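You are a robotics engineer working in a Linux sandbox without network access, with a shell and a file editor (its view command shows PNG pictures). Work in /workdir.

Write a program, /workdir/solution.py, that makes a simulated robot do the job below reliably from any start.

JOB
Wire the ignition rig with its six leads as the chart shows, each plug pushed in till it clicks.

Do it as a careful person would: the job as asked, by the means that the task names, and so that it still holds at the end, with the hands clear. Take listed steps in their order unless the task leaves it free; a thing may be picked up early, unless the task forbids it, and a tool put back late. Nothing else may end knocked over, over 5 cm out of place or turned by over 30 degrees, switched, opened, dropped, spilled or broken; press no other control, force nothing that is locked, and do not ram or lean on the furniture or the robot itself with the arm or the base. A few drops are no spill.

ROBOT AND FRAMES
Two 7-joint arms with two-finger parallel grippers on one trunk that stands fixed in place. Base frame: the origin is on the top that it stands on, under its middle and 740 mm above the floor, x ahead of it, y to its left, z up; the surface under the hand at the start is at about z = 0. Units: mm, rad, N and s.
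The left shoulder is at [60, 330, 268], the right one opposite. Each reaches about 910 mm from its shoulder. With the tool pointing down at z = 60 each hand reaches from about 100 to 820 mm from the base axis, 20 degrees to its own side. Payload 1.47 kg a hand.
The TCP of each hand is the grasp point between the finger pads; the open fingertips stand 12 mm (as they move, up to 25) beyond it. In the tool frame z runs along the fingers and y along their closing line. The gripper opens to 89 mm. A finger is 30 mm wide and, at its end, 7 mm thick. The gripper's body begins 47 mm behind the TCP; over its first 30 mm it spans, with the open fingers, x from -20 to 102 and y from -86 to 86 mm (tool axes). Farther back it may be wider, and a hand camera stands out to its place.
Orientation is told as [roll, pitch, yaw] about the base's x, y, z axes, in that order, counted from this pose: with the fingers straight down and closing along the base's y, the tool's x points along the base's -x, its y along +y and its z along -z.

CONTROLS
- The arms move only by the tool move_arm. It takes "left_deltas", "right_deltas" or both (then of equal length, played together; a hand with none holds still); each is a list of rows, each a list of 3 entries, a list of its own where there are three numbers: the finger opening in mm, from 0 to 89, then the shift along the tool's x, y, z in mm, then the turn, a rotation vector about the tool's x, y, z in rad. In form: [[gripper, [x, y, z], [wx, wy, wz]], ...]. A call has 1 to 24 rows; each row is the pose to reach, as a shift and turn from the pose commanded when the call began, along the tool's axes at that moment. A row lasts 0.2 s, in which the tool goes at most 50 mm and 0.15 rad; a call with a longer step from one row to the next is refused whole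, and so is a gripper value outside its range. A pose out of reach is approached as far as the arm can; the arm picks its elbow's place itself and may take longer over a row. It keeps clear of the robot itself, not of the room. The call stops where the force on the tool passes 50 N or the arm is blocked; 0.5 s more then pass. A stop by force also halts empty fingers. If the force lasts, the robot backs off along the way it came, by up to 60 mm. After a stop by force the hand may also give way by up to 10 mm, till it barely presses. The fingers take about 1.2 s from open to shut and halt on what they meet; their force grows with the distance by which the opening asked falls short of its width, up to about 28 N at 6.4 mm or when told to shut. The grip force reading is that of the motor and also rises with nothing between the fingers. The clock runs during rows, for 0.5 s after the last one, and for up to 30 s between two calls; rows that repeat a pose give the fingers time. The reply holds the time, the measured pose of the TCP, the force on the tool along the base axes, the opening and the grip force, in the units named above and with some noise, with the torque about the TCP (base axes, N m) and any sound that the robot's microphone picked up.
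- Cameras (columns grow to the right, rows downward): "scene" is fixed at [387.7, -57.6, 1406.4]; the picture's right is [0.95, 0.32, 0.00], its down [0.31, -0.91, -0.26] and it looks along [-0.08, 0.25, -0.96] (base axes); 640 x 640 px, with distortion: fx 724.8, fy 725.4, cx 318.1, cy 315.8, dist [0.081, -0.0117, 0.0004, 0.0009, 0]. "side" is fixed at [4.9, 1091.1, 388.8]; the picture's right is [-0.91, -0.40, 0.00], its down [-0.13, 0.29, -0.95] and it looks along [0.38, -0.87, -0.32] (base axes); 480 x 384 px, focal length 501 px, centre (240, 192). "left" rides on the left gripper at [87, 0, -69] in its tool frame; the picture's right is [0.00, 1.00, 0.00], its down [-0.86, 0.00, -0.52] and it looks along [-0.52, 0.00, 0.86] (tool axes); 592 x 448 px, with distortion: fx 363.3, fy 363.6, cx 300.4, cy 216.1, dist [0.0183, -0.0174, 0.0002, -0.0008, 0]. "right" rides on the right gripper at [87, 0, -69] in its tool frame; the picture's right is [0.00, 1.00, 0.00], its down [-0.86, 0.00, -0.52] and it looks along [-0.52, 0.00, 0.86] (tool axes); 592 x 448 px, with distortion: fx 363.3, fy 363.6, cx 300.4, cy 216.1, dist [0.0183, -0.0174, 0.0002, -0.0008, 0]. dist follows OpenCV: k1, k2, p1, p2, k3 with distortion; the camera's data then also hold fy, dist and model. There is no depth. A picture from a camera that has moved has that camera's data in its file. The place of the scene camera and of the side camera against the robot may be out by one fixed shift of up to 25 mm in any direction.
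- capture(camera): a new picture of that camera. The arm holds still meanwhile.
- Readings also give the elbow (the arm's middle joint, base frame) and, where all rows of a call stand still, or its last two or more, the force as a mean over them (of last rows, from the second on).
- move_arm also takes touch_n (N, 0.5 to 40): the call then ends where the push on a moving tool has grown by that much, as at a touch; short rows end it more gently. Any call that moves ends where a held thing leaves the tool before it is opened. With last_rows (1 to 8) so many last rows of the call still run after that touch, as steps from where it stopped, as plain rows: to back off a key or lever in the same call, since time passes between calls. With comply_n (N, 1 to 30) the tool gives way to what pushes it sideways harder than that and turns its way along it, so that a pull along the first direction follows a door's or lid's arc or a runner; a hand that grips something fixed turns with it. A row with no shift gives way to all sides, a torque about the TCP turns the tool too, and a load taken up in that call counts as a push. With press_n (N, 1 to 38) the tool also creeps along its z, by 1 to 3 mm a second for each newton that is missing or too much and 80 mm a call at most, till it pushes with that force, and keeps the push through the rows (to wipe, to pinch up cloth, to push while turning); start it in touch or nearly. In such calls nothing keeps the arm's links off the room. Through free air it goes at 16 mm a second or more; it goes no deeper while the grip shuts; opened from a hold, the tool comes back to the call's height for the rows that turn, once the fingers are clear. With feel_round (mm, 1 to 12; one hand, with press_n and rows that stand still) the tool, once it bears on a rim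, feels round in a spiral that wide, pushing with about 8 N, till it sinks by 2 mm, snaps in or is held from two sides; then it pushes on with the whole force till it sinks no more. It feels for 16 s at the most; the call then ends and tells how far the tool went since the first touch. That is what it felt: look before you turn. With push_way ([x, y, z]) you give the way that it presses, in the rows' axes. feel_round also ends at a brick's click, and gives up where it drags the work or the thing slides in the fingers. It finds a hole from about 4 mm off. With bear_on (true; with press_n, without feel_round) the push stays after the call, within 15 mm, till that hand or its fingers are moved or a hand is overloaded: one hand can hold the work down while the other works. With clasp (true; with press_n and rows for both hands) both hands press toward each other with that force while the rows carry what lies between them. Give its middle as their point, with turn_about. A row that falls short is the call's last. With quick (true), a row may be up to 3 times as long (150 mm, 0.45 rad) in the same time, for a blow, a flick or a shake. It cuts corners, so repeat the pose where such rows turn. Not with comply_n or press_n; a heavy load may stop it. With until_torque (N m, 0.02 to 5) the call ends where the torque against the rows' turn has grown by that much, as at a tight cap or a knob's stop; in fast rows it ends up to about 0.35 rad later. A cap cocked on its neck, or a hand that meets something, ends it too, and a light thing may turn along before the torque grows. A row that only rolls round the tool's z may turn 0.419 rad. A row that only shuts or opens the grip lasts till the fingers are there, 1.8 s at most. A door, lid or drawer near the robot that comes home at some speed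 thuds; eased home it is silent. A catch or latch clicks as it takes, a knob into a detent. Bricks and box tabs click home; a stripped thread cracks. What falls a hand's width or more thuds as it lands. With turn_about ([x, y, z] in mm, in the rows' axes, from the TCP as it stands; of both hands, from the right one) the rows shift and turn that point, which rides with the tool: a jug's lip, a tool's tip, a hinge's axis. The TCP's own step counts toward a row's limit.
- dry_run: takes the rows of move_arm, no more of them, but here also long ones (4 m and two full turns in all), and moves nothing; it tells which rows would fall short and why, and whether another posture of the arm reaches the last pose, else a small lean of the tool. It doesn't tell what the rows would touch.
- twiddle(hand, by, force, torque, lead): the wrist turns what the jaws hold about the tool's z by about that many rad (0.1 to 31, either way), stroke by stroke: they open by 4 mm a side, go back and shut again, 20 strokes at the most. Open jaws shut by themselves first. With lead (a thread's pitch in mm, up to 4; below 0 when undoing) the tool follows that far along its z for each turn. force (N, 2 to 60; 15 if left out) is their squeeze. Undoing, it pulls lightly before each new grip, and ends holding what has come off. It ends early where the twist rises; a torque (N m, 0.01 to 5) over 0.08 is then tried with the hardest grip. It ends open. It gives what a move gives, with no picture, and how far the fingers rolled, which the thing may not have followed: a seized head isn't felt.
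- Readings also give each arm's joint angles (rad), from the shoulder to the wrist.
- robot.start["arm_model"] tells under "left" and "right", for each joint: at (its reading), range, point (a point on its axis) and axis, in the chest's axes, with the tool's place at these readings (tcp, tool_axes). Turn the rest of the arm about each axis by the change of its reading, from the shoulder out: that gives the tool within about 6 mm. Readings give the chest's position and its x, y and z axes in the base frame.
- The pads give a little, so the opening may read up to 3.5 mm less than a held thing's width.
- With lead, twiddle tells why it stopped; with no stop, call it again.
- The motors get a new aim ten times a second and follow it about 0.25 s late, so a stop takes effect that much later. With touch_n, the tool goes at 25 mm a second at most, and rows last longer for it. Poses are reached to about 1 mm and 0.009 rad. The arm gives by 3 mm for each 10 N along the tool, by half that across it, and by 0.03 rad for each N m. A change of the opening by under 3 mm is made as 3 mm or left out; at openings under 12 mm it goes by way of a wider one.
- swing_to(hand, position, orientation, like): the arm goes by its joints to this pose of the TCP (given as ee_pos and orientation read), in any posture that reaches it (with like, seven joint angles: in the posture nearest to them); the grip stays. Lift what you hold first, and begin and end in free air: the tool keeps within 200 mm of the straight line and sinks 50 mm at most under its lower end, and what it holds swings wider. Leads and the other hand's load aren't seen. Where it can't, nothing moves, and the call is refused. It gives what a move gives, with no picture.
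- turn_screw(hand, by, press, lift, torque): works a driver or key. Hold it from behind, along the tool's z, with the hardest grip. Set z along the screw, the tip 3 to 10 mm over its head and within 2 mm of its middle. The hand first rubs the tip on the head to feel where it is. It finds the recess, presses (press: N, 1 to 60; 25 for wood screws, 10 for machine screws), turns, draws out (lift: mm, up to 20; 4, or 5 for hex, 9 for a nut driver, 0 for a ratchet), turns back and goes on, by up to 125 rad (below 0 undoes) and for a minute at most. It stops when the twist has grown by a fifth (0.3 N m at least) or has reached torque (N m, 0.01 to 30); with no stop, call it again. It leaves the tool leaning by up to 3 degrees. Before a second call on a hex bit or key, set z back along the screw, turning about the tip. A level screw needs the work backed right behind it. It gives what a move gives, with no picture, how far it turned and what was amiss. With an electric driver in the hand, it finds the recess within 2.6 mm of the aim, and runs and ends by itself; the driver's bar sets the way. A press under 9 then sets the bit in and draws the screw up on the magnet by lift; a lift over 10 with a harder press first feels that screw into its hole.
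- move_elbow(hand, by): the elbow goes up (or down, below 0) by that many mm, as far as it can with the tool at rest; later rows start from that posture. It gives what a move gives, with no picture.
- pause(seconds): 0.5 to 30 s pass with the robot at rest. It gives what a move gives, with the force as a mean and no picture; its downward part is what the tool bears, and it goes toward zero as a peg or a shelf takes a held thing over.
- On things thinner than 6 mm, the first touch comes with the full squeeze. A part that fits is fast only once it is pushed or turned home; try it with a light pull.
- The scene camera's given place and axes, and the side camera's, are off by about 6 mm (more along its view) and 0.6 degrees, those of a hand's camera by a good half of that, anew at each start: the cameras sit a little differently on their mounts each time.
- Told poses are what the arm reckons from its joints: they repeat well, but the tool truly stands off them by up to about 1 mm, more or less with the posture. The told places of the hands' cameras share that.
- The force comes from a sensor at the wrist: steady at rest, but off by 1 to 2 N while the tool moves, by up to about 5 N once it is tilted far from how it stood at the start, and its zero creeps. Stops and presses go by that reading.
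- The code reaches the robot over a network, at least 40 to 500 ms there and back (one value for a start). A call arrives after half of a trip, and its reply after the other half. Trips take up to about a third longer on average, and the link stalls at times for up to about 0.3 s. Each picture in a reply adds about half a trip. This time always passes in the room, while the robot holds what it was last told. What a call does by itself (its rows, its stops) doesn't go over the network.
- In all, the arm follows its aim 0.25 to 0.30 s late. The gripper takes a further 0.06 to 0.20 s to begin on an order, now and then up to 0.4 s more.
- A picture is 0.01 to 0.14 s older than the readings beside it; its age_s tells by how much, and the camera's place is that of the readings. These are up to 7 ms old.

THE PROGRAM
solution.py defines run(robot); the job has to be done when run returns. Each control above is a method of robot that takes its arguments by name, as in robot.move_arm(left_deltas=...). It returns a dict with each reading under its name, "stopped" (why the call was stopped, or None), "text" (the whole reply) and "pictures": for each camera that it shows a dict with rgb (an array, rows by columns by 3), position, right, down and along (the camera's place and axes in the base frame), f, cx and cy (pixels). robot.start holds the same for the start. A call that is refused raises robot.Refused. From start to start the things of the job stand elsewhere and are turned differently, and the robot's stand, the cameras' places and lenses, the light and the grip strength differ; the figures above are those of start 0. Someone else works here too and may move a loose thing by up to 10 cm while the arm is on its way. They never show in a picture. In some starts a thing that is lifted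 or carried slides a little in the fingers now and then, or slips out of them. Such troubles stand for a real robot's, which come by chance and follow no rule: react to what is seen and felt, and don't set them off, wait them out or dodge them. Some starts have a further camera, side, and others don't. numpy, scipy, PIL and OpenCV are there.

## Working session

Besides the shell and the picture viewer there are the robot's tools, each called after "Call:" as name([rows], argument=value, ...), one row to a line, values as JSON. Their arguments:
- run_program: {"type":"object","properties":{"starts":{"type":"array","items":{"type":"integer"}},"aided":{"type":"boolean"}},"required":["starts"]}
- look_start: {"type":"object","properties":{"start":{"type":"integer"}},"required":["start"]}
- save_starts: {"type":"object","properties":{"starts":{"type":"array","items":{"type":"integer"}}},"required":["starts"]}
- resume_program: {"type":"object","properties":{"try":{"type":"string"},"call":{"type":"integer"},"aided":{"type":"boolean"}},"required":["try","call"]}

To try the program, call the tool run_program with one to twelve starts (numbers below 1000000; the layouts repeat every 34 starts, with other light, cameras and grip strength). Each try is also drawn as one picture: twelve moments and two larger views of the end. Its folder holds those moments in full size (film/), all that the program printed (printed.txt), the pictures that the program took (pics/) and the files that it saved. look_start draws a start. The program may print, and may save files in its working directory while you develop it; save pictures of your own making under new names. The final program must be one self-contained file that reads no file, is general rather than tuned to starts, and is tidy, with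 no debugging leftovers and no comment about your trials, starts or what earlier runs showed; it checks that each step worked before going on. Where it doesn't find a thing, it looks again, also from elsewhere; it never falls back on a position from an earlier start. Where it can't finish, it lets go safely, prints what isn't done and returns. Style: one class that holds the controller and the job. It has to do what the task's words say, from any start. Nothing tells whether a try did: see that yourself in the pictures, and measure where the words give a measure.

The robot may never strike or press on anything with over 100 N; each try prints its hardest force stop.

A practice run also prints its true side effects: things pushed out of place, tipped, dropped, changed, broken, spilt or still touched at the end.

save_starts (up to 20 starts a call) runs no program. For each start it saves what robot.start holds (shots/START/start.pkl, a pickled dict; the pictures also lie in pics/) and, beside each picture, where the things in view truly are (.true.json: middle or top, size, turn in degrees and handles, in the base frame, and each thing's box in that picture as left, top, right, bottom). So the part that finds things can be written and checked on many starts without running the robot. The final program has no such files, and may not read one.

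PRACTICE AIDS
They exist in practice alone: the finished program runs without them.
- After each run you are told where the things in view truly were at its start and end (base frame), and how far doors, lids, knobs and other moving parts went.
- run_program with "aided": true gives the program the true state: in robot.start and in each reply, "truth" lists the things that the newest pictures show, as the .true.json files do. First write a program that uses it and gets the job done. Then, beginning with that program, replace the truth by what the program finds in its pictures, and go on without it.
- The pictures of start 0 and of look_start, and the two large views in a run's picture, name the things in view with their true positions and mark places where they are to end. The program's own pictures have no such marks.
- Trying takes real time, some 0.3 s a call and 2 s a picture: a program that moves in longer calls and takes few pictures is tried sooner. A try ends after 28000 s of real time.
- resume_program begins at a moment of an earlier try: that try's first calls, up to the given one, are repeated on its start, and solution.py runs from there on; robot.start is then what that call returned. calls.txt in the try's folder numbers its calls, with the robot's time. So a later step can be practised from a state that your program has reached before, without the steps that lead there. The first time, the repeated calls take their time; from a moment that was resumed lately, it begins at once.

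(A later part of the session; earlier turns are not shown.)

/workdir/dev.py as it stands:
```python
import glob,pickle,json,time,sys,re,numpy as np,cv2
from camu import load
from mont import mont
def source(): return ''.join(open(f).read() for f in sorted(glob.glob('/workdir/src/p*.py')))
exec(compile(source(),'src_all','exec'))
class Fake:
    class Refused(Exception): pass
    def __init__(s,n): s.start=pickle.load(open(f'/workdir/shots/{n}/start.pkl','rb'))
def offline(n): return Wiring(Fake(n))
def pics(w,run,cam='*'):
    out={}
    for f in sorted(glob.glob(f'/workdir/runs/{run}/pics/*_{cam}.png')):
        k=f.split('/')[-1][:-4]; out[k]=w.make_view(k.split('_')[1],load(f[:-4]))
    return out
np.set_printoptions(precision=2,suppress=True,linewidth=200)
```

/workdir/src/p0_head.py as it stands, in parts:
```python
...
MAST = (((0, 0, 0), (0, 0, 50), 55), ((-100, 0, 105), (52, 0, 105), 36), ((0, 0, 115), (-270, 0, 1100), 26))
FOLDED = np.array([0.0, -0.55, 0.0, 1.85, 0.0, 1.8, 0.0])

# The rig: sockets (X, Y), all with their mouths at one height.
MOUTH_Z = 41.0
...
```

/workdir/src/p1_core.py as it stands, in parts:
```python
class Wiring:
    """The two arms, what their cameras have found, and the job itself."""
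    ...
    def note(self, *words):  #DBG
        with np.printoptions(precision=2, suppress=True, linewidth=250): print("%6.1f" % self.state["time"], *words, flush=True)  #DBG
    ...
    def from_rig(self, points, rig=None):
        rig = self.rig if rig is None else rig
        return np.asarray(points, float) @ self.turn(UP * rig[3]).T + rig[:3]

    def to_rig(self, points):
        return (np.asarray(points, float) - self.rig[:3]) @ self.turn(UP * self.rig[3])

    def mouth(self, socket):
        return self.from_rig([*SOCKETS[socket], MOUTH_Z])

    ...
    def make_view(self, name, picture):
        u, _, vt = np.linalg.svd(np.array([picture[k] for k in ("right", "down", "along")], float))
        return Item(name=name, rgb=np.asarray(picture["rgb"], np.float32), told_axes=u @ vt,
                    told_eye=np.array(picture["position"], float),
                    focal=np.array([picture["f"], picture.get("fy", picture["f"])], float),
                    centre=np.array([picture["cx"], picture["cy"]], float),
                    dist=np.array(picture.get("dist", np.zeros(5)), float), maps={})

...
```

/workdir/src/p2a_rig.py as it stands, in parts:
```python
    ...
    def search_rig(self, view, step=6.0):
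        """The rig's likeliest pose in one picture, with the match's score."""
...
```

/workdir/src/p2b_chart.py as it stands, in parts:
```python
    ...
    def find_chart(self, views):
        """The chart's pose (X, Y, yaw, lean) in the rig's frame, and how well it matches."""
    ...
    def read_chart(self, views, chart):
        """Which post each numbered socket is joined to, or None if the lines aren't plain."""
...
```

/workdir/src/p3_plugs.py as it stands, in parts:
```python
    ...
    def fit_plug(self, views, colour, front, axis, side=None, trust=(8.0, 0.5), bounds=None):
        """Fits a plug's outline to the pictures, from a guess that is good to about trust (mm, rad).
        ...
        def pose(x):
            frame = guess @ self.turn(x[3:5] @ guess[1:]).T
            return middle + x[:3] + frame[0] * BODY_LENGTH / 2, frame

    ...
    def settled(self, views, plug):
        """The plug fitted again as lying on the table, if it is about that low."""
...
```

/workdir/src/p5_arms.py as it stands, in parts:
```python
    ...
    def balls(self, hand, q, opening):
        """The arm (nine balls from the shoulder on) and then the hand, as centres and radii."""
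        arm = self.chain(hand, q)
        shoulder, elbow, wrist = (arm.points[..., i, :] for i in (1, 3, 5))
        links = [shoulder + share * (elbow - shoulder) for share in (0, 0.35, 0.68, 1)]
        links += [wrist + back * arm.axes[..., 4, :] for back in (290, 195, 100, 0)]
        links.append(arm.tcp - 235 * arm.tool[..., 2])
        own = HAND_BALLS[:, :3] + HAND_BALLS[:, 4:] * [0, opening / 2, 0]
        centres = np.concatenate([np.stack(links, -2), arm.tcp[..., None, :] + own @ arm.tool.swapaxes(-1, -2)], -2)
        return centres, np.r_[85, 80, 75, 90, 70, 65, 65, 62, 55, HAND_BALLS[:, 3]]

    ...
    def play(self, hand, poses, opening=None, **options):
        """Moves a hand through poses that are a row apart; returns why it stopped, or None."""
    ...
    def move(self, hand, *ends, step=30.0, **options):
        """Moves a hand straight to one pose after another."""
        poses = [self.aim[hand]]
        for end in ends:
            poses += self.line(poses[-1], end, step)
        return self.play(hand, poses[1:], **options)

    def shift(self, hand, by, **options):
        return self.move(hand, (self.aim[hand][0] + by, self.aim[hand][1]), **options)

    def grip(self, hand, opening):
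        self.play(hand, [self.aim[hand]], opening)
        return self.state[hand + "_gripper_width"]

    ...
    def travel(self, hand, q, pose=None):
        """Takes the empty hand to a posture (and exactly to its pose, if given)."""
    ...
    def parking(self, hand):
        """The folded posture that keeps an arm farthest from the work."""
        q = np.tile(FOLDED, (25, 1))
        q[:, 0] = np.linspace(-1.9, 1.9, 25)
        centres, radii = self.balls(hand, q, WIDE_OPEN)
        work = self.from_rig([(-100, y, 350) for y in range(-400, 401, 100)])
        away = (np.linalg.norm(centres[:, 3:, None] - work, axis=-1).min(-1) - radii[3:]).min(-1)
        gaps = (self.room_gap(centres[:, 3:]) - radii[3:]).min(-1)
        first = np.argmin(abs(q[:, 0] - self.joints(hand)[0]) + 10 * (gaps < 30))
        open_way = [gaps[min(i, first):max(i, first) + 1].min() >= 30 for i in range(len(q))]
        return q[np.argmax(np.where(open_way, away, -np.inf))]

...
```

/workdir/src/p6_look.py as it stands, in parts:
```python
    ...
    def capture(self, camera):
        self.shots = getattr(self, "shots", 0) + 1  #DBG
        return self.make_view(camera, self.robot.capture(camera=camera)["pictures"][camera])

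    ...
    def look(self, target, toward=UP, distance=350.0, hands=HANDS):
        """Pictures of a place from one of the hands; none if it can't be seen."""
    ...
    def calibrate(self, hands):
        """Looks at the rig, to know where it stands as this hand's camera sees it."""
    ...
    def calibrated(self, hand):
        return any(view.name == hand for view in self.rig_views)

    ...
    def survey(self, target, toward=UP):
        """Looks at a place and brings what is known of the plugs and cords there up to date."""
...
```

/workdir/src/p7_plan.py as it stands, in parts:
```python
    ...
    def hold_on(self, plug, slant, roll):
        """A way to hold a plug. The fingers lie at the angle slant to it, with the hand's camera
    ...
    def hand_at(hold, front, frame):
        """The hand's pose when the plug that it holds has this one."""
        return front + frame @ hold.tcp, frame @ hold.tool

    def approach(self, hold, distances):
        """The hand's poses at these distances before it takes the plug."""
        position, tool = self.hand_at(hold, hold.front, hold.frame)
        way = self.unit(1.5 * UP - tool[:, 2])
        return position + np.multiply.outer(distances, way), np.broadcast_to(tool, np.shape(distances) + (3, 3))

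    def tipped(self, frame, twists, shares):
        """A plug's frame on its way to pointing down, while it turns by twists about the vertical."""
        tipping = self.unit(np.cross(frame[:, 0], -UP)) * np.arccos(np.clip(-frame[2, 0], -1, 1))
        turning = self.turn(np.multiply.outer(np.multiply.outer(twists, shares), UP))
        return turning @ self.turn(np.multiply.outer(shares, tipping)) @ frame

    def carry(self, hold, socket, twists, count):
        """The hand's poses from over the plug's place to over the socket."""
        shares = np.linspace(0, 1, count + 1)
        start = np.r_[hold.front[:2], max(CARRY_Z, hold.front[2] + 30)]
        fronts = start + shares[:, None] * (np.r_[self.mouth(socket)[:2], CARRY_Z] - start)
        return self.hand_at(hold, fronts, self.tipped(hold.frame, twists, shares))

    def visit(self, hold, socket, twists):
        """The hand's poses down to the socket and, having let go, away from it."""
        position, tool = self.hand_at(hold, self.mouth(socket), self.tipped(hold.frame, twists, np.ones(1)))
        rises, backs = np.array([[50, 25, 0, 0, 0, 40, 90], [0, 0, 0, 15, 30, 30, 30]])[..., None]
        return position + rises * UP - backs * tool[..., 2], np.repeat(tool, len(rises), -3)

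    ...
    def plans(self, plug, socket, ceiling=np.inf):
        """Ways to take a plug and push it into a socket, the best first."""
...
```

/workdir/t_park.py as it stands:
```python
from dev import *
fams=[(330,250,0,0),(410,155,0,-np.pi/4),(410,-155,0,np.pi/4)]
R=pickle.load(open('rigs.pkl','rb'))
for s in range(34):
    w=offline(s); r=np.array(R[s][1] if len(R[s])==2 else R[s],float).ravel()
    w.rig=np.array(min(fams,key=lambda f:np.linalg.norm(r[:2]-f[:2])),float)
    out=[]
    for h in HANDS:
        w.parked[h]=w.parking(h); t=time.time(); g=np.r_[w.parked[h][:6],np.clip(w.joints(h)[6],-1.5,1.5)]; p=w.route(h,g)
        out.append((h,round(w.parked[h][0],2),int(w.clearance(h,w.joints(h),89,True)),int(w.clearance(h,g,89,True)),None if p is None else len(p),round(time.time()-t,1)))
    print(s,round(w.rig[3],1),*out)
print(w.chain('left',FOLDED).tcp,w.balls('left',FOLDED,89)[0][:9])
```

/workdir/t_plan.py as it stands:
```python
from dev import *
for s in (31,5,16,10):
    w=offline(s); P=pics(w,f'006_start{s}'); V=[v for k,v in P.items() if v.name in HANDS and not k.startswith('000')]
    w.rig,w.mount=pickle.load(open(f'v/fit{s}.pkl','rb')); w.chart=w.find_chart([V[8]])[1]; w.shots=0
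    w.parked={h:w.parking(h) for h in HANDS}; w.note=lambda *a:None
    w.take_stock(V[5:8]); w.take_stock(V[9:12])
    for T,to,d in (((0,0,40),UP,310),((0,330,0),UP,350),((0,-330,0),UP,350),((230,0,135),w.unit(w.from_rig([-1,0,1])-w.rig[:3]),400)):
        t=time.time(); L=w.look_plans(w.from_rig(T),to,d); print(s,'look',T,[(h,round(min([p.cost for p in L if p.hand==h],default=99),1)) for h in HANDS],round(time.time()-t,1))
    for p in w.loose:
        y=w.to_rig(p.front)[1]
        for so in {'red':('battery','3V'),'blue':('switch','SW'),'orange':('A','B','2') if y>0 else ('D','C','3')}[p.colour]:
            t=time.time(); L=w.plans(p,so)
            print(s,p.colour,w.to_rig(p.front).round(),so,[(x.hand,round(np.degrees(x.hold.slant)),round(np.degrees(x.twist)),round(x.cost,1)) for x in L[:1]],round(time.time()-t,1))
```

View /workdir/v/a.png

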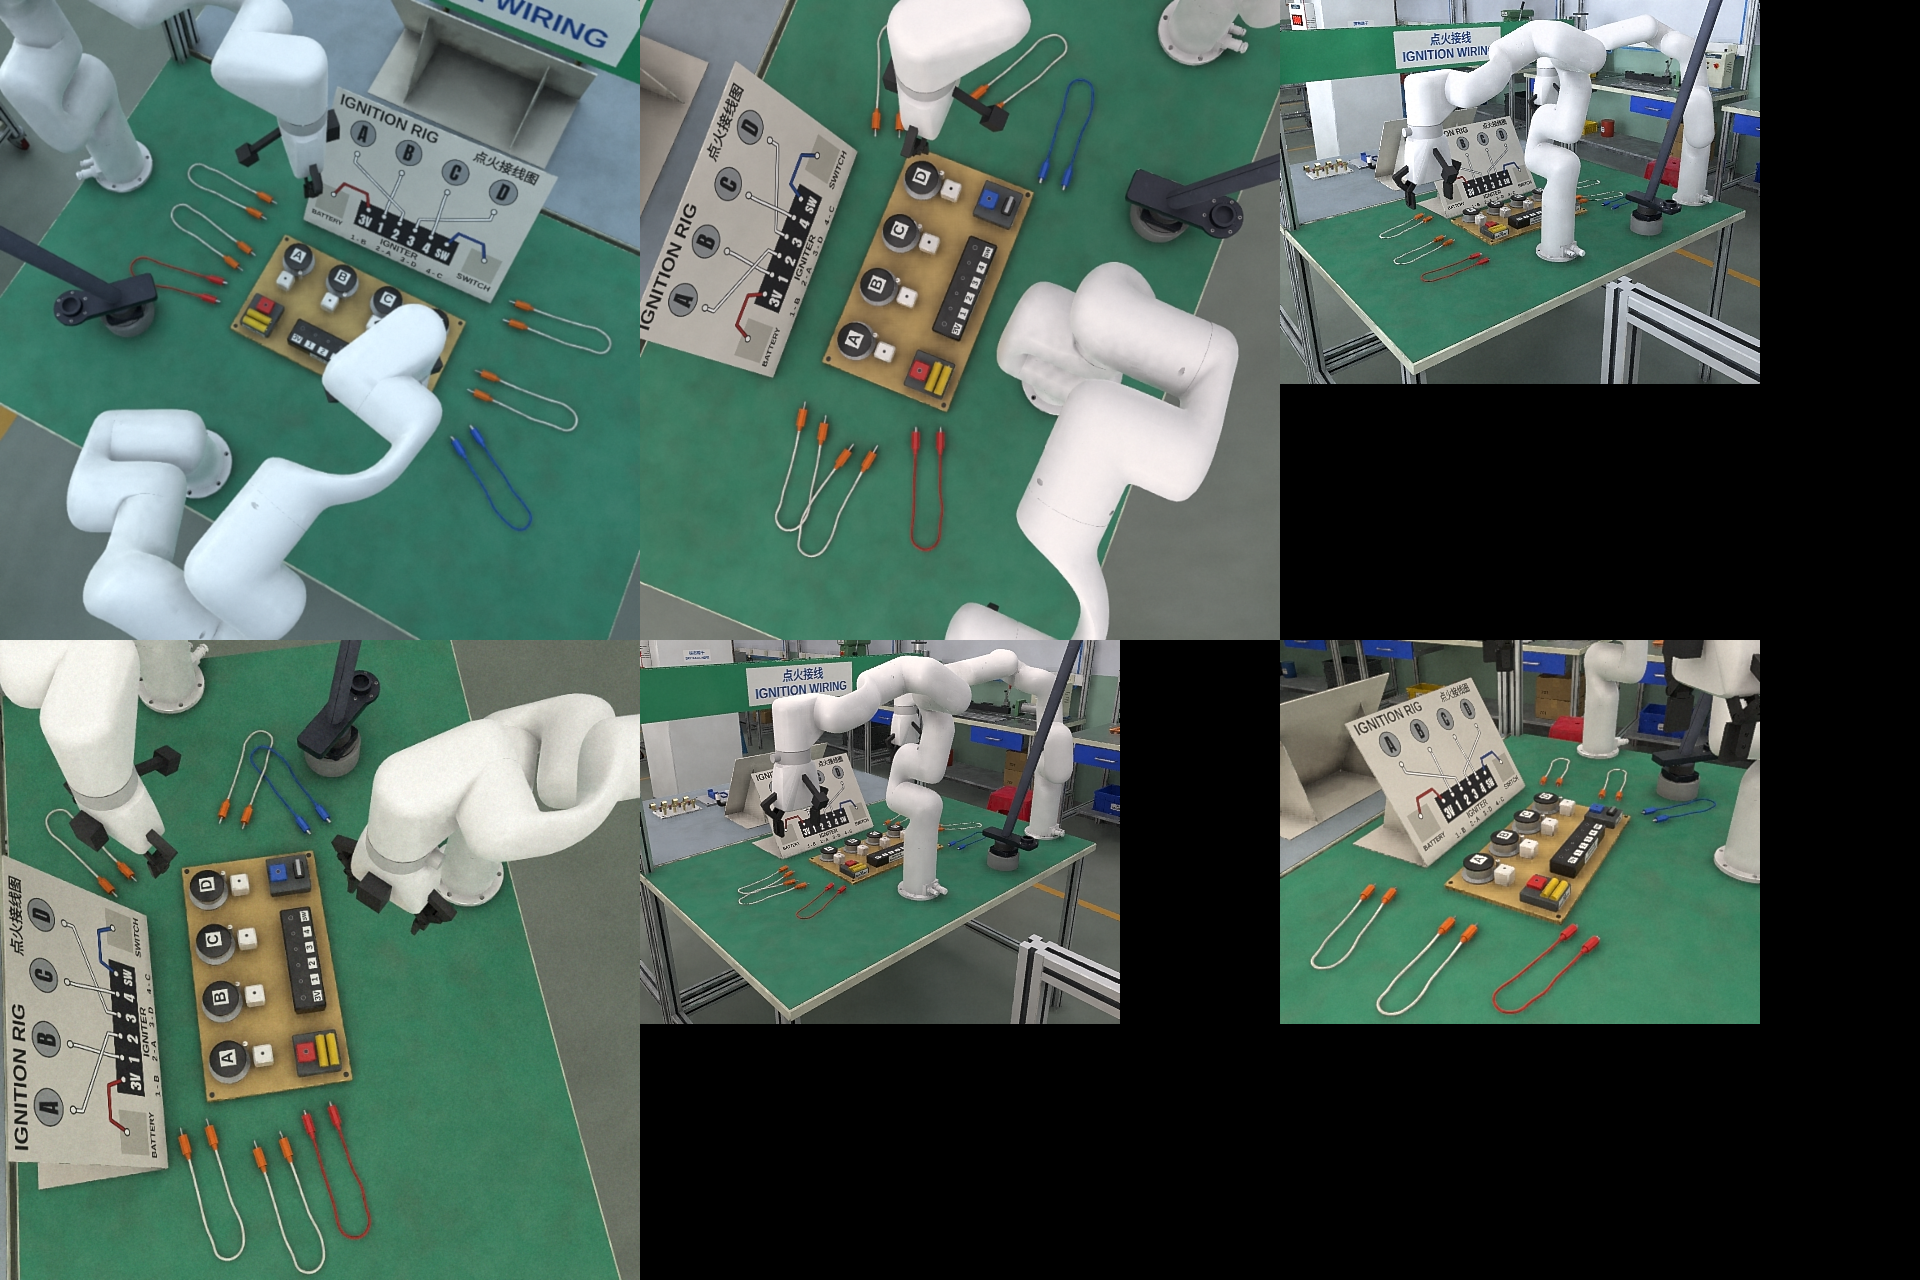

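```bash
cd /workdir; python - <<'E'
s=open('src/p5_arms.py').read()
s=s.replace('''        links += [wrist + back * arm.axes[..., 4, :] for back in (290, 195, 100, 0)]
''','''        links += [wrist - back * self.models[hand].axes[0, 2] * arm.axes[..., 4, :] for back in (290, 195, 100, 0)]
''')
s=s.replace("q = np.tile(FOLDED, (25, 1))","q = np.tile(PARKED, (25, 1))")
s=s.replace("work = self.from_rig([(-100, y, 350) for y in range(-400, 401, 100)])","work = self.from_rig([(x, y, 400) for x in (-150, 0) for y in range(-400, 401, 100)])")
s=s.replace("away = (np.linalg.norm(centres[:, 3:, None] - work, axis=-1).min(-1) - radii[3:]).min(-1)","away = -(1 / np.linalg.norm(centres[:, 3:11, None] - work, axis=-1) ** 4).sum((1, 2))")
open('src/p5_arms.py','w').write(s)
s=open('src/p0_head.py').read()
s=s.replace("FOLDED = np.array([0.0, -0.55, 0.0, 1.85, 0.0, 1.8, 0.0])\n","FOLDED = np.array([0.0, -0.55, 0.0, 1.85, 0.0, 1.8, 0.0])\nPARKED = np.array([0.0, -0.95, 0.0, 2.15, 0.0, 1.95, 0.0])\n")
open('src/p0_head.py','w').write(s)
E
python t_park.py | sed 's/np.float64//g' | head -34 | awk 'NR<10 || /None/ || NR==28'; python t_plan.py 2>&1| sed 's/np.float64//g' | grep -v " [23BC] \|3V\|SW"; rm -f stock_*.pkl
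```

```text
0 0.0 ('left', (1.9), 69, 69, 2, 0.2) ('right', (-0.79), 69, 66, 1, 0.0)
1 0.0 ('left', (1.9), 69, 69, 2, 0.2) ('right', (-0.79), 69, 66, 1, 0.0)
2 0.0 ('left', (1.9), 69, 69, 2, 0.2) ('right', (-0.79), 69, 66, 1, 0.0)
3 -0.8 ('left', (-0.95), 69, 49, 1, 0.0) ('right', (0.0), 69, 60, 1, 0.0)
4 -0.8 ('left', (-0.95), 69, 49, 1, 0.0) ('right', (0.0), 69, 60, 1, 0.0)
5 -0.8 ('left', (-0.95), 69, 49, 1, 0.0) ('right', (0.0), 69, 60, 1, 0.0)
6 0.8 ('left', (0.0), 69, 60, 2, 0.2) ('right', (-0.95), 69, 49, 1, 0.0)
7 -0.8 ('left', (-0.95), 69, 49, 1, 0.0) ('right', (0.0), 69, 60, 1, 0.0)
8 0.0 ('left', (1.9), 69, 69, 2, 0.2) ('right', (-0.79), 69, 66, 1, 0.0)
27 0.8 ('left', (0.0), 2, 60, 2, 0.1) ('right', (-0.95), 69, 49, 1, 0.0)
31 look (0, 0, 40) [('left', (1.9)), ('right', (4.1))] 0.2
31 look (0, 330, 0) [('left', (1.7)), ('right', 99)] 0.2
31 look (0, -330, 0) [('left', (2.1)), ('right', (1.8))] 0.2
31 look (230, 0, 135) [('left', (2.3)), ('right', (3.9))] 0.2
31 orange [ -31. -254.    6.] D [('left', 45, 30, (1.3))] 0.4
31 orange [   7. -272.    6.] D [('left', 35, 10, (0.9))] 0.2
31 blue [-133. -261.    6.] switch [('left', 35, -20, (1.7))] 0.4
31 blue [-176. -269.    6.] switch [('left', -55, -50, (2.0))] 0.3
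31 orange [ 41. 260.   6.] A [('left', 35, 20, (1.2))] 0.3
31 orange [ -1. 258.   6.] A [('left', 35, 30, (1.2))] 0.3
31 orange [119. 254.   6.] A [('left', 35, 0, (1.7))] 0.5
31 orange [ 77. 249.   6.] A [('left', 45, -10, (1.5))] 0.3
31 red [-141.  247.    6.] battery [('left', 35, 80, (1.7))] 0.3
31 red [-99. 246.   6.] battery [('left', 35, 80, (1.4))] 0.3
5 look (0, 0, 40) [('left', (2.0)), ('right', (4.4))] 0.2
5 look (0, 330, 0) [('left', (3.1)), ('right', 99)] 0.2
5 look (0, -330, 0) [('left', (2.0)), ('right', (1.7))] 0.2
5 look (230, 0, 135) [('left', (3.0)), ('right', (2.5))] 0.2
5 orange [ 127. -271.    7.] D [('left', -65, 10, (2.5))] 0.3
5 orange [  86. -264.    7.] D [('left', -65, 20, (2.4))] 0.4
5 orange [  -0. -308.    7.] D [('left', -65, -10, (2.8))] 0.3
5 orange [  44. -297.    7.] D [('left', -65, 0, (2.8))] 0.4
5 blue [-149. -157.    7.] switch [] 0.2
5 red [-153.  165.    7.] battery [('left', 35, 10, (1.0))] 0.1
5 red [-195.  167.    7.] battery [('left', 35, 10, (1.0))] 0.2
16 look (0, 0, 40) [('left', (2.8)), ('right', (2.1))] 0.2
16 look (0, 330, 0) [('left', (1.7)), ('right', (2.0))] 0.2
16 look (0, -330, 0) [('left', 99), ('right', (3.3))] 0.2
16 look (230, 0, 135) [('left', (2.5)), ('right', (1.8))] 0.2
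16 orange [ 55. 253.   6.] A [('right', -55, 0, (1.9))] 0.4
16 orange [ 13. 246.   6.] A [('right', -55, 0, (1.9))] 0.4
16 orange [136. 272.   6.] A [('right', -65, -20, (2.6))] 0.3
16 orange [ 95. 263.   6.] A [('right', -65, -20, (2.4))] 0.4
16 red [-34. 306.   6.] battery [('right', -55, 20, (2.9))] 0.4
16 red [-69. 293.   6.] battery [] 0.3
16 blue [-164. -284.    6.] switch [] 0.0
16 blue [-119. -301.    7.] switch [('right', 35, 0, (0.4))] 0.5
10 look (0, 0, 40) [('left', (2.0)), ('right', (4.4))] 0.2
10 look (0, 330, 0) [('left', (3.0)), ('right', 99)] 0.2
10 look (0, -330, 0) [('left', (2.9)), ('right', (1.7))] 0.2
10 look (230, 0, 135) [('left', (1.8)), ('right', (2.5))] 0.2
10 orange [ 131. -279.    7.] D [('left', -65, 20, (2.4))] 0.3
10 orange [ -39. -253.    7.] D [('left', -65, 10, (3.2))] 0.8
10 orange [ -81. -248.    7.] D [] 0.6
10 orange [ 172. -289.    7.] D [('right', -75, -110, (5.0))] 0.3
10 blue [-165. -202.    7.] switch [('left', 45, 20, (2.2))] 0.4
10 blue [-132. -228.    7.] switch [] 0.4
```

```bash
cd /workdir; cat > src/p8_hand.py <<'E'
    # ------------------------------------------------- taking and plugging in

    def plug_in_hand(self, hand, hold):
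        """The front and the frame of the held plug, as the hand stands now."""
        position, tool = self.pose(hand)
        frame = tool @ hold.tool.T
        return position - frame @ hold.tcp, frame

    def close_on(self, plan):
        """Goes down to a plug, looking at it again on the way, and shuts the fingers on it."""
        hand, plug, hold = plan.hand, plan.plug, plan.hold
        self.grip(hand, TAKE_OPEN)
        views = [self.capture(hand)]
        for distance in (45, 14):
            if self.move(hand, self.approach(hold, distance), step=15, touch_n=8):
                return None
            views.append(self.capture(hand))
            seen = self.settled(views, self.fit_plug(views, plug.colour, plug.front, plug.axis, trust=(3, 0.15)))
            self.note("   seen", distance, (seen.front - plug.front) @ hold.frame, np.degrees(seen.axis @ hold.frame[:, 1:]), "support %.2f" % seen.support, seen.views)  #DBG
            if seen.support < 0.5 or np.linalg.norm(seen.front - plan.plug.front) > 8:
                return None
            plug, hold = seen, self.hold_on(seen, hold.slant, hold.roll)
        self.move(hand, self.approach(hold, 14))
        self.move(hand, self.approach(hold, 0), step=2.5, touch_n=5)
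        self.note("   at plug", self.pose(hand)[0] - self.approach(hold, 0)[0], self.state[hand + "_wrist_force"])  #DBG
        position, tool = self.pose(hand)
        if np.linalg.norm(position - self.approach(hold, 0)[0]) > 3:
            return None
        hold.tcp = (position - hold.front) @ hold.frame * [1, 1, 0]
        width = self.grip(hand, 0.0)
        self.note("   width", width)  #DBG
        return hold if abs(width - 2 * PLUG_RADIUS) < 2.5 else None

    def see_hold(self, hand, hold, colour):
        """The hold as the hand's camera shows it now, or None if it doesn't show the plug."""
        view = self.capture(hand)
        position, tool = self.pose(hand)
        front, frame = self.plug_in_hand(hand, hold)
        seen = self.fit_plug([view], colour, front, frame[:, 0], frame[:, 2], trust=(3, 0.2))
        self.note("   in hand", (seen.front - front) @ frame, np.degrees(seen.axis @ frame[:, 1:]), "support %.2f" % seen.support, self.state[hand + "_gripper_width"])  #DBG
        return hold if seen.support > 0.5 else None

E
cat > src/p9_job.py <<'E'
    # ------------------------------------------------------------- the job

    def find_rig(self):
        views = [self.make_view(name, picture) for name, picture in self.robot.start["pictures"].items()]
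        score, self.rig = max((self.search_rig(view) for view in views), key=lambda found: found[0])
        self.parked = {hand: self.parking(hand) for hand in HANDS}
        return self.calibrate(HANDS)

    def wires(self):
        """The chart's wires as (colour, socket, socket), or None if it can't be read."""
        for y, rise in ((0, 1.0), (70, 0.7), (-70, 0.7), (0, 1.6)):
            views = self.look(self.from_rig([240, y, 135]), self.from_rig([-1, 0, rise]) - self.rig[:3], 420)
            for i in range(len(views)):
                score, chart = self.find_chart(views[i:] + views[:i])
                posts = self.read_chart(views, chart) if score > 0.6 else None
                self.note("chart", score, chart, posts)  #DBG
                if posts:
                    self.chart = chart
                    return [("orange", post, number) for number, post in sorted(posts.items())] + [
                        ("red", "battery", "3V"), ("blue", "switch", "SW")]
        return None

E
cat > exp.py <<'E'

def run(robot):
    w=Wiring(robot); w.note(w.find_rig()); w.note(w.wires())
    w.survey(w.from_rig([0,330,0])); w.survey(w.from_rig([0,-330,0]))
    def F(h): return np.array(w.state[h+'_wrist_force'])
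    def truth(h,hold,colour):
        r=robot.capture(camera=h); f,fr=w.plug_in_hand(h,hold); c=f+fr[:,0]*(PIN_LENGTH[colour]-BOOT_END)/2
        T=[t for t in r.get('truth',[]) if 'plug' in t['name']]
        if T: t=min(T,key=lambda t:np.linalg.norm(t['centre']-c)); w.note('   truth',(t['centre']-c)@fr,t.get('tilt'),np.degrees(np.arccos(-fr[2,0])))
    for colour,so in (('orange','A'),('red','battery')):
        P=sorted([x for p in w.loose if p.colour==colour and w.to_rig(p.front)[1]>0 for x in w.plans(p,so)],key=lambda x:x.cost); plan=P[0]; h=plan.hand
        w.note('plan',h,np.degrees(plan.hold.slant),np.degrees(plan.twist),plan.cost)
        w.use(h)
        if not w.calibrated(h): w.calibrate([h])
        w.note(w.travel(h,plan.q,w.approach(plan.hold,100)))
        hold=w.close_on(plan)
        if hold is None: w.grip(h,25); w.shift(h,UP*150); continue
        pos,tools=w.carry(hold,so,plan.twist,24)
        w.move(h,w.approach(hold,40),step=10); w.see_hold(h,hold,colour); truth(h,hold,colour)
        w.move(h,(pos[0],tools[0]),step=15); w.play(h,list(zip(pos,tools))); w.see_hold(h,hold,colour); truth(h,hold,colour)
        fr=w.tipped(hold.frame,plan.twist,1.0); M=w.mouth(so); pin=PIN_LENGTH[colour]
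        def at(off,z): return w.hand_at(hold,M+fr[:,1]*off[0]+fr[:,2]*off[1]+UP*z,fr)
        w.move(h,at((0,0),pin+5),step=15); w.see_hold(h,hold,colour); truth(h,hold,colour)
        for off in ((1,0),(-1,0),(0,1),(0,-1),(2,0),(-2,0),(0,2),(0,-2),(3,0),(-3,0),(0,3),(0,-3)):
            w.move(h,at(off,pin+3)); f0=F(h)
            st=w.move(h,at(off,pin-5),step=1,touch_n=3)
            w.note('try',off,'depth %.1f'%(pin-(w.plug_in_hand(h,hold)[0]-M)[2]),F(h)-f0,bool(st),w.heard)
            w.move(h,at(off,pin+3))
        w.see_hold(h,hold,colour)
        w.move(h,at((0,0),pin+2)); f0=F(h)
        for z in np.arange(pin,-9,-1.):
            w.move(h,at((0,0),z)); f=F(h)-f0
            w.note('push',z,'front',(w.plug_in_hand(h,hold)[0]-M)@fr,f@fr,w.heard)
            if f[2]>22: break
        w.see_hold(h,hold,colour); truth(h,hold,colour)
        w.move(h,at((0,0),0))
        if colour=='orange':
            for z in np.arange(1,12,1.):
                w.move(h,at((0,0),z)); f=F(h)-f0
                w.note('pull',z,'front',(w.plug_in_hand(h,hold)[0]-M)@fr,f@fr,w.heard)
            w.move(h,at((0,0),-8),step=1,touch_n=20); w.note('again',(w.plug_in_hand(h,hold)[0]-M)@fr,F(h)-f0,w.heard); w.move(h,at((0,0),0))
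        w.grip(h,LEAVE_OPEN); pos,tools=w.visit(hold,so,plan.twist); w.move(h,*list(zip(pos,tools))[4:],step=10)
        w.seated[so]=Item(colour=colour,front=M,axis=-UP); w.loose=[p for p in w.loose if p is not plan.plug]
        w.survey(w.from_rig([-30,230,30]))
E
cat > build.py <<'E'
import glob,sys,re
s=''.join(open(f).read() for f in sorted(glob.glob('/workdir/src/p*.py')))
if len(sys.argv)>1 and sys.argv[1]!='final': s+=open(sys.argv[1]).read()
else: s+=open('/workdir/src/run.py').read()
if 'final' in sys.argv: s=''.join(l for l in s.splitlines(True) if '#DBG' not in l)
open('/workdir/solution.py','w').write(s); compile(s,'s','exec'); print(len(s.splitlines()),'lines')
E
python build.py exp.py
```

```text
1322 lines
```

Call:
run_program(starts=[31,5,16], aided=true)

```text
start 31: the program ran to its end; ended at 268 s after 213 calls; force stops 0; side effects: none; picture: runs/007_start31/film.png
truly, at the start (base frame, mm): spark lead middle [347.0, 628.0, 2.0]; orange plug middle [329.0, 520.0, 7.0], turned -110.0 degrees; orange plug middle [371.0, 521.0, 7.0], turned -89.0 degrees; spark lead middle [412.0, 619.0, 2.0]; orange plug middle [405.0, 510.0, 7.0], turned -104.0 degrees; orange plug middle [447.0, 515.0, 7.0], turned -84.0 degrees; spark lead middle [265.0, -119.0, 2.0]; orange plug middle [294.0, -14.0, 7.0], turned -125.0 degrees; orange plug middle [332.0, -33.0, 7.0], turned -119.0 degrees; spark lead middle [475.0, -69.0, 2.0]; orange plug middle [519.0, 31.0, 7.0], turned -150.0 degrees; orange plug middle [553.0, 7.0, 7.0], turned -122.0 degrees; red lead middle [211.0, 615.0, 2.0]; red plug middle [189.0, 511.0, 7.0], turned -136.0 degrees; red plug middle [231.0, 510.0, 7.0], turned -94.0 degrees; blue lead middle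 [195.0, -132.0, 3.0]
truly, at the end (base frame, mm): spark lead middle [254.0, 381.0, 36.0]; orange plug middle [311.0, 477.0, 10.0], turned -132.0 degrees; orange plug middle [337.0, 432.0, 17.0], turned 152.0 degrees; spark lead middle [412.0, 619.0, 2.0]; orange plug middle [405.0, 510.0, 7.0], turned -104.0 degrees; orange plug middle [447.0, 515.0, 7.0], turned -84.0 degrees; spark lead middle [265.0, -119.0, 2.0]; orange plug middle [294.0, -14.0, 7.0], turned -125.0 degrees; orange plug middle [332.0, -33.0, 7.0], turned -119.0 degrees; spark lead middle [475.0, -69.0, 2.0]; orange plug middle [519.0, 31.0, 7.0], turned -150.0 degrees; orange plug middle [553.0, 7.0, 7.0], turned -122.0 degrees; red lead middle [206.0, 369.0, 78.0]; red plug middle [180.0, 461.0, 9.0], turned 12.0 degrees; red plug middle [281.0, 407.0, 54.0], turned -10.0 degrees; blue lead middle [195.0, -132.0, 3.0]
3) depth -0.8 [-0.4 -0.5  0.3] True 
 234.2    in hand [-0.38  1.77 -0.17] [1.77 0.72] support 0.62 13.1
 236.4 push 9.0 front [-9.41 -0.44 -0.34] [ 0.   -0.03 -0.2 ] 
 237.4 push 8.0 front [-9.01 -0.06 -0.5 ] [-2.2   0.56 -0.9 ] 
 238.4 push 7.0 front [-8.05  0.35 -1.46] [-3.7   0.49 -2.52] 
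 239.3 push 6.0 front [-7.85  0.14 -1.57] [-4.5   0.97 -2.09] 
 240.3 push 5.0 front [-7.35  0.14 -1.57] [-5.4   0.98 -1.99] 
 241.3 push 4.0 front [-6.15  0.11 -1.77] [-6.4   0.97 -1.48] 
 242.2 push 3.0 front [-5.77  0.17 -1.67] [-8.1   0.71 -1.23] 
 243.2 push 2.0 front [-5.57  0.27 -1.68] [-9.    0.51 -1.2 ] 
 244.1 push 1.0 front [-5.06  0.26 -1.58] [-12.     0.08  -0.72] 
 245.1 push 0.0 front [-4.61  0.27 -1.69] [-14.1   -0.23  -0.77] 
 246.0 push -1.0 front [-4.31  0.39 -1.61] [-14.8   -0.41  -0.64] 
 246.9 push -2.0 front [-1.42  0.78 -1.9 ] [-8.4   0.71 -0.63] snap
 247.9 push -3.0 front [-0.42  0.86 -2.  ] [-9.9   0.33 -0.46] 
 248.9 push -4.0 front [-0.42  0.8  -1.84] [-11.2    1.03  -1.69] 
 249.8 push -5.0 front [-0.43  0.9  -2.01] [-14.5   -0.39   0.07] 
 250.8 push -6.0 front [-0.23  1.01 -2.  ] [-17.     0.44  -0.38] 
 251.7 push -7.0 front [ 0.17  1.52 -1.99] [-18.4    0.82  -0.54] 
 252.7 push -8.0 front [ 0.67  2.03 -1.97] [-18.8    0.51  -0.59] 
 252.7    in hand [-1.12  2.74  0.25] [-1.95  0.59] support 0.34 13.1
 252.7    truth [ 0.26  0.52 -0.33] 0 0.6665998736238731
 259.0 look left [-30. 230.  30.] cost 0.8
 262.0    swing left [-0.98  0.01 -0.07  1.94  0.32  1.78 -2.65] off [-0.07  0.    0.07 -0.01 -0.    0.    0.  ] 
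 267.8    plug orange [124.8 256.6   6.5] az -83 pitch 0 support 0.93
 267.8    plug orange [ 17.4 194.7  18.3] az 67 pitch -1 support 0.94
 267.8    plug orange [ -5.4 236.9   6.4] az 47 pitch 22 support 0.94
 267.8    plug orange [ 82.7 251.4   7.4] az -83 pitch -2 support 0.96
 267.8    plug red [-147.4  226.5    6.4] az 102 pitch 8 support 0.93
 267.8    plug red [-35.  173.8  38.2] az 89 pitch -8 support 0.75
 267.8    plug red [-47.3 158.6  97.5] az -112 pitch -61 support 0.53
 267.8    cord [array([125., 257.,   6.]), array([ 83., 251.,   7.])] score 0.89 top 8
 267.8    cord [array([ 17., 195.,  18.]), array([ -5., 237.,   6.])] score 0.86 top 45
 267.8    cord [array([-147.,  226.,    6.]), array([-48., 158.,  41.])] score 0.46 top 117
 267.8    cord [array([ -34., -251.,    6.]), array([   4., -270.,    6.])] score 0.88 top 8
 267.8    cord [array([-136., -258.,    6.]), array([-180., -267.,    6.])] score 0.87 top 9

start 5: the program ran to its end; ended at 272 s after 225 calls; force stops 0; side effects: none; picture: runs/007_start5/film.png
truly, at the start (base frame, mm): spark lead middle [653.0, 426.0, 2.0]; orange plug middle [591.0, 337.0, 7.0], turned -135.0 degrees; orange plug middle [629.0, 320.0, 7.0], turned -115.0 degrees; spark lead middle [766.0, 304.0, 2.0]; orange plug middle [664.0, 265.0, 7.0], turned -170.0 degrees; orange plug middle [686.0, 229.0, 7.0], turned -149.0 degrees; spark lead middle [159.0, -180.0, 4.0]; orange plug middle [188.0, -72.0, 7.0], turned -26.0 degrees; orange plug middle [226.0, -95.0, 7.0], turned -118.0 degrees; spark lead middle [201.0, -179.0, 2.0]; orange plug middle [275.0, -98.0, 7.0], turned -160.0 degrees; orange plug middle [299.0, -132.0, 7.0], turned -151.0 degrees; red lead middle [492.0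, 476.0, 2.0]; red plug middle [400.0, 421.0, 7.0], turned 177.0 degrees; red plug middle [429.0, 390.0, 7.0], turned -141.0 degrees; blue lead middle [112.0, 62.0, 2.0]
truly, at the end (base frame, mm): spark lead middle [507.0, 323.0, 44.0]; orange plug middle [529.0, 248.0, 52.0], turned -125.0 degrees; orange plug middle [613.0, 302.0, 7.0], turned 56.0 degrees; spark lead middle [766.0, 304.0, 2.0]; orange plug middle [664.0, 265.0, 7.0], turned -170.0 degrees; orange plug middle [686.0, 229.0, 7.0], turned -149.0 degrees; spark lead middle [159.0, -180.0, 4.0]; orange plug middle [188.0, -72.0, 7.0], turned -26.0 degrees; orange plug middle [226.0, -95.0, 7.0], turned -118.0 degrees; spark lead middle [201.0, -179.0, 2.0]; orange plug middle [275.0, -98.0, 7.0], turned -160.0 degrees; orange plug middle [299.0, -132.0, 7.0], turned -151.0 degrees; red lead middle [543.0, 342.0, 62.0]; red plug middle [487.0, 300.0, 54.0], turned -127.0 degrees; red plug middle [439.0, 369.0, 9.0], turned -100.0 degrees; blue lead middle [112.0, 62.0, 2.0]
ar along as the tool got"]
 237.4 try (0, 3) depth 1.4 [ 1.  -0.3  0.2] True 
 241.0    stop: ["stopped in row 6 (left hand): the force on the tool changed by as much as was asked; the commanded pose now lies on the row's line, as far along as the tool got"]
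 241.0 try (0, -3) depth 0.9 [ 0.  -0.3  0.1] True 
 241.8    in hand [-0.83  0.02  1.13] [-0.57  0.33] support 0.51 13.0
 243.8 push 9.0 front [-9.54  0.78 -1.03] [0.2  0.14 0.02] 
 244.7 push 8.0 front [-8.46  1.04 -0.92] [-0.2   0.12  0.16] 
 245.6 push 7.0 front [-7.6   0.75 -0.78] [-1.5  -0.15  0.62] 
 246.4 push 6.0 front [-7.2   0.75 -0.78] [-2.7   0.05  0.72] 
 247.3 push 5.0 front [-6.24  0.69 -0.8 ] [-4.   -0.02  1.28] 
 248.2 push 4.0 front [-5.74  0.69 -0.8 ] [-5.2   0.42  1.69] 
 249.1 push 3.0 front [-5.76  0.65 -0.8 ] [-6.5   0.75  1.95] 
 249.9 push 2.0 front [-4.66  0.73 -0.79] [-7.1   1.01  2.13] 
 250.8 push 1.0 front [-4.16  0.73 -0.74] [-8.5   1.32  2.52] 
 251.7 push 0.0 front [-3.8   0.75 -0.8 ] [-11.1    2.13   3.41] 
 252.5 push -1.0 front [-3.6   0.75 -0.8 ] [-12.1    1.87   3.73] 
 253.4 push -2.0 front [-3.05  0.68 -0.8 ] [-14.     2.5    4.39] 
 254.3 push -3.0 front [-2.85  0.68 -0.8 ] [-15.2    2.49   5.03] 
 255.2 push -4.0 front [ 0.94  0.45 -0.86] [-10.6    1.57   3.34] snap
 256.0 push -5.0 front [ 0.94  0.45 -0.86] [-10.     1.51   3.26] 
 256.9 push -6.0 front [ 1.    0.19 -0.91] [-15.7    2.33   5.15] 
 257.8 push -7.0 front [ 1.11 -0.14 -0.94] [-18.5    1.61   6.34] 
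 258.6 push -8.0 front [ 1.11 -0.14 -0.94] [-18.1    1.66   5.92] 
 258.6    in hand [-0.96  3.33  0.89] [-3.77  0.42] support 0.47 13.3
 258.6    truth [-0.88 -1.12  0.36] 2 0.5233832981124895
 264.6 look left [-30. 230.  30.] cost 0.5
 266.9    swing left [-0.44 -0.34 -0.02  2.39  0.75  0.99 -1.64] off [ 0.02  0.   -0.02 -0.   -0.    0.    0.  ] 
 272.2    plug orange [ 50.6 248.7   7.2] az 11 pitch 0 support 0.92
 272.2    plug orange [ 98.7 245.1   7.2] az -103 pitch 0 support 0.91
 272.2    plug red [-140.9  163.9    7. ] az 218 pitch 34 support 0.76
 272.2    cord [array([ 19., 150.,  41.]), array([ 51., 249.,   7.])] score 0.82 top 97
 272.2    cord [array([-48., 158.,  41.]), array([-141.,  164.,    7.])] score 0.76 top 102
 272.2    cord [array([ 99., 245.,   7.]), array([141., 237.,   7.])] score 0.65 top 5
 272.2    cord [array([  46., -296.,    7.]), array([   1., -307.,    7.])] score 0.90 top 10
 272.2    cord [array([  87., -263.,    7.]), array([ 129., -270.,    7.])] score 0.84 top 8

start 16: the program ran to its end; ended at 182 s after 146 calls; force stops 0; side effects: none; picture: runs/007_start16/film.png
truly, at the start (base frame, mm): spark lead middle [162.0, 112.0, 2.0]; orange plug middle [237.0, 34.0, 7.0], turned -23.0 degrees; orange plug middle [261.0, 67.0, 7.0], turned -13.0 degrees; spark lead middle [204.0, 180.0, 2.0]; orange plug middle [282.0, 104.0, 7.0], turned -55.0 degrees; orange plug middle [305.0, 139.0, 7.0], turned -34.0 degrees; spark lead middle [720.0, -372.0, 4.0]; orange plug middle [610.0, -360.0, 7.0], turned -102.0 degrees; orange plug middle [625.0, -320.0, 7.0], turned -107.0 degrees; spark lead middle [749.0, -372.0, 4.0]; orange plug middle [713.0, -269.0, 7.0], turned -83.0 degrees; orange plug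 middle [754.0, -263.0, 7.0], turned -83.0 degrees; red lead middle [72.0, 95.0, 2.0]; red plug middle [145.0, 12.0, 7.0], turned -121.0 degrees; red plug middle [160.0, 45.0, 7.0], turned 27.0 degrees; blue lead middle [603.0, -526.0, 2.0]
truly, at the end (base frame, mm): spark lead middle [258.0, -86.0, 95.0]; orange plug middle [250.0, -8.0, 11.0], turned -13.0 degrees; orange plug middle [317.0, -36.0, 52.0], turned -42.0 degrees; spark lead middle [204.0, 180.0, 2.0]; orange plug middle [282.0, 104.0, 7.0], turned -55.0 degrees; orange plug middle [305.0, 139.0, 7.0], turned -34.0 degrees; spark lead middle [720.0, -372.0, 4.0]; orange plug middle [610.0, -360.0, 7.0], turned -102.0 degrees; orange plug middle [625.0, -320.0, 7.0], turned -107.0 degrees; spark lead middle [749.0, -372.0, 4.0]; orange plug middle [713.0, -269.0, 7.0], turned -83.0 degrees; orange plug middle [754.0, -263.0, 7.0], turned -83.0 degrees; red lead middle [72.0, 95.0, 2.0]; red plug middle [145.0, 12.0, 7.0], turned -121.0 degrees; red plug middle [160.0, 45.0, 7.0], turned 27.0 degrees; blue lead middle [603.0, -526.0, 2.0]
.2   2.25  0.28] snap
 128.8 push -4.0 front [ 0.6   0.29 -0.39] [-8.    1.46  0.44] 
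 129.6 push -5.0 front [ 1.15  0.23 -0.39] [-9.6   1.86  0.89] 
 130.4 push -6.0 front [ 1.23  0.35 -0.33] [-13.4    2.74   1.58] 
 131.2 push -7.0 front [ 1.23  0.35 -0.33] [-13.6    2.67   1.51] 
 132.1 push -8.0 front [ 1.28  0.36 -0.4 ] [-16.1    2.7    2.15] 
 132.1    in hand [ 2.67 -0.03 -0.15] [2.45 0.31] support 0.58 12.8
 132.1    truth [-1.86 -0.31  0.06] 0 0.697208198028857
 134.0 pull 1.0 front [ 1.14  0.15 -0.42] [ 4.2   1.68 -3.23] 
 134.8 pull 2.0 front [ 1.13  0.2  -0.35] [ 7.    1.79 -3.86] 
 135.7 pull 3.0 front [ 0.25  0.08 -0.39] [ 7.9   1.67 -4.15] 
 136.5 pull 4.0 front [-0.45  0.15 -0.31] [ 7.7   1.82 -4.28] 
 137.3 pull 5.0 front [-1.85  0.22 -0.24] [ 8.1   1.82 -4.28] 
 138.1 pull 6.0 front [-2.45  0.13 -0.03] [ 8.2   1.54 -4.3 ] 
 139.0 pull 7.0 front [-5.76  0.07 -0.19] [ 2.3   2.02 -2.85] 
 139.8 pull 8.0 front [-6.86 -0.   -0.18] [ 2.8   1.51 -2.67] 
 140.6 pull 9.0 front [-7.56  0.14 -0.12] [ 3.    1.52 -2.81] 
 141.4 pull 10.0 front [-10.03  -0.18   0.04] [-0.4   1.89 -1.94] pop
 142.3 pull 11.0 front [-11.13  -0.04   0.23] [-0.4   1.96 -1.86] 
 146.7 again [ 1.08  0.12 -0.5 ] [-0.9 -4.1 16.2] snap
 151.6 look right [-30. 230.  30.] cost 0.2
 159.0    plug orange [ 96.7 261.8   7.5] az -78 pitch 0 support 0.93
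 159.0    plug orange [137.7 270.4   7.5] az -79 pitch 0 support 0.94
 159.0    plug orange [  1.1 223.7   7.5] az 40 pitch 22 support 0.93
 159.0    plug red [-67.1 291.9   7.5] az -87 pitch 0 support 0.87
 159.0    plug red [-32.4 304.7   7.5] az -87 pitch 0 support 0.86
 159.0    cord [array([ 97., 262.,   7.]), array([138., 270.,   7.])] score 0.90 top 8
 159.0    cord [array([ 19., 150.,  41.]), array([  1., 224.,   8.])] score 0.82 top 141
 159.0    cord [array([-123., -277.,    7.]), array([-164., -283.,    7.])] score 0.87 top 6
 159.0    cord [array([  -8., -275.,    7.]), array([  30., -257.,    7.])] score 0.84 top 10
 159.0    cord [array([ 173., -309.,    7.]), array([ 140., -284.,    7.])] score 0.84 top 10
 159.0 plan right -55.0 10.0 4.629140842660508
 163.4    swing right [ 1.3  -0.3  -0.39  2.19  0.17  1.35 -1.87] off [-0.04  0.    0.03 -0.    0.01 -0.   -0.01] 
 163.4    swing refused: it found no way there; nothing moved
 163.4 False
 174.8    seen 45 [1.12 0.   0.03] [-0.    0.04] support 0.85 2
 176.8    seen 14 [-0.01  0.    0.18] [0.   0.04] support 0.87 3
 179.6    at plug [ 5.81 -4.32 16.05] [-0.3, 0.1, 1.1]
```

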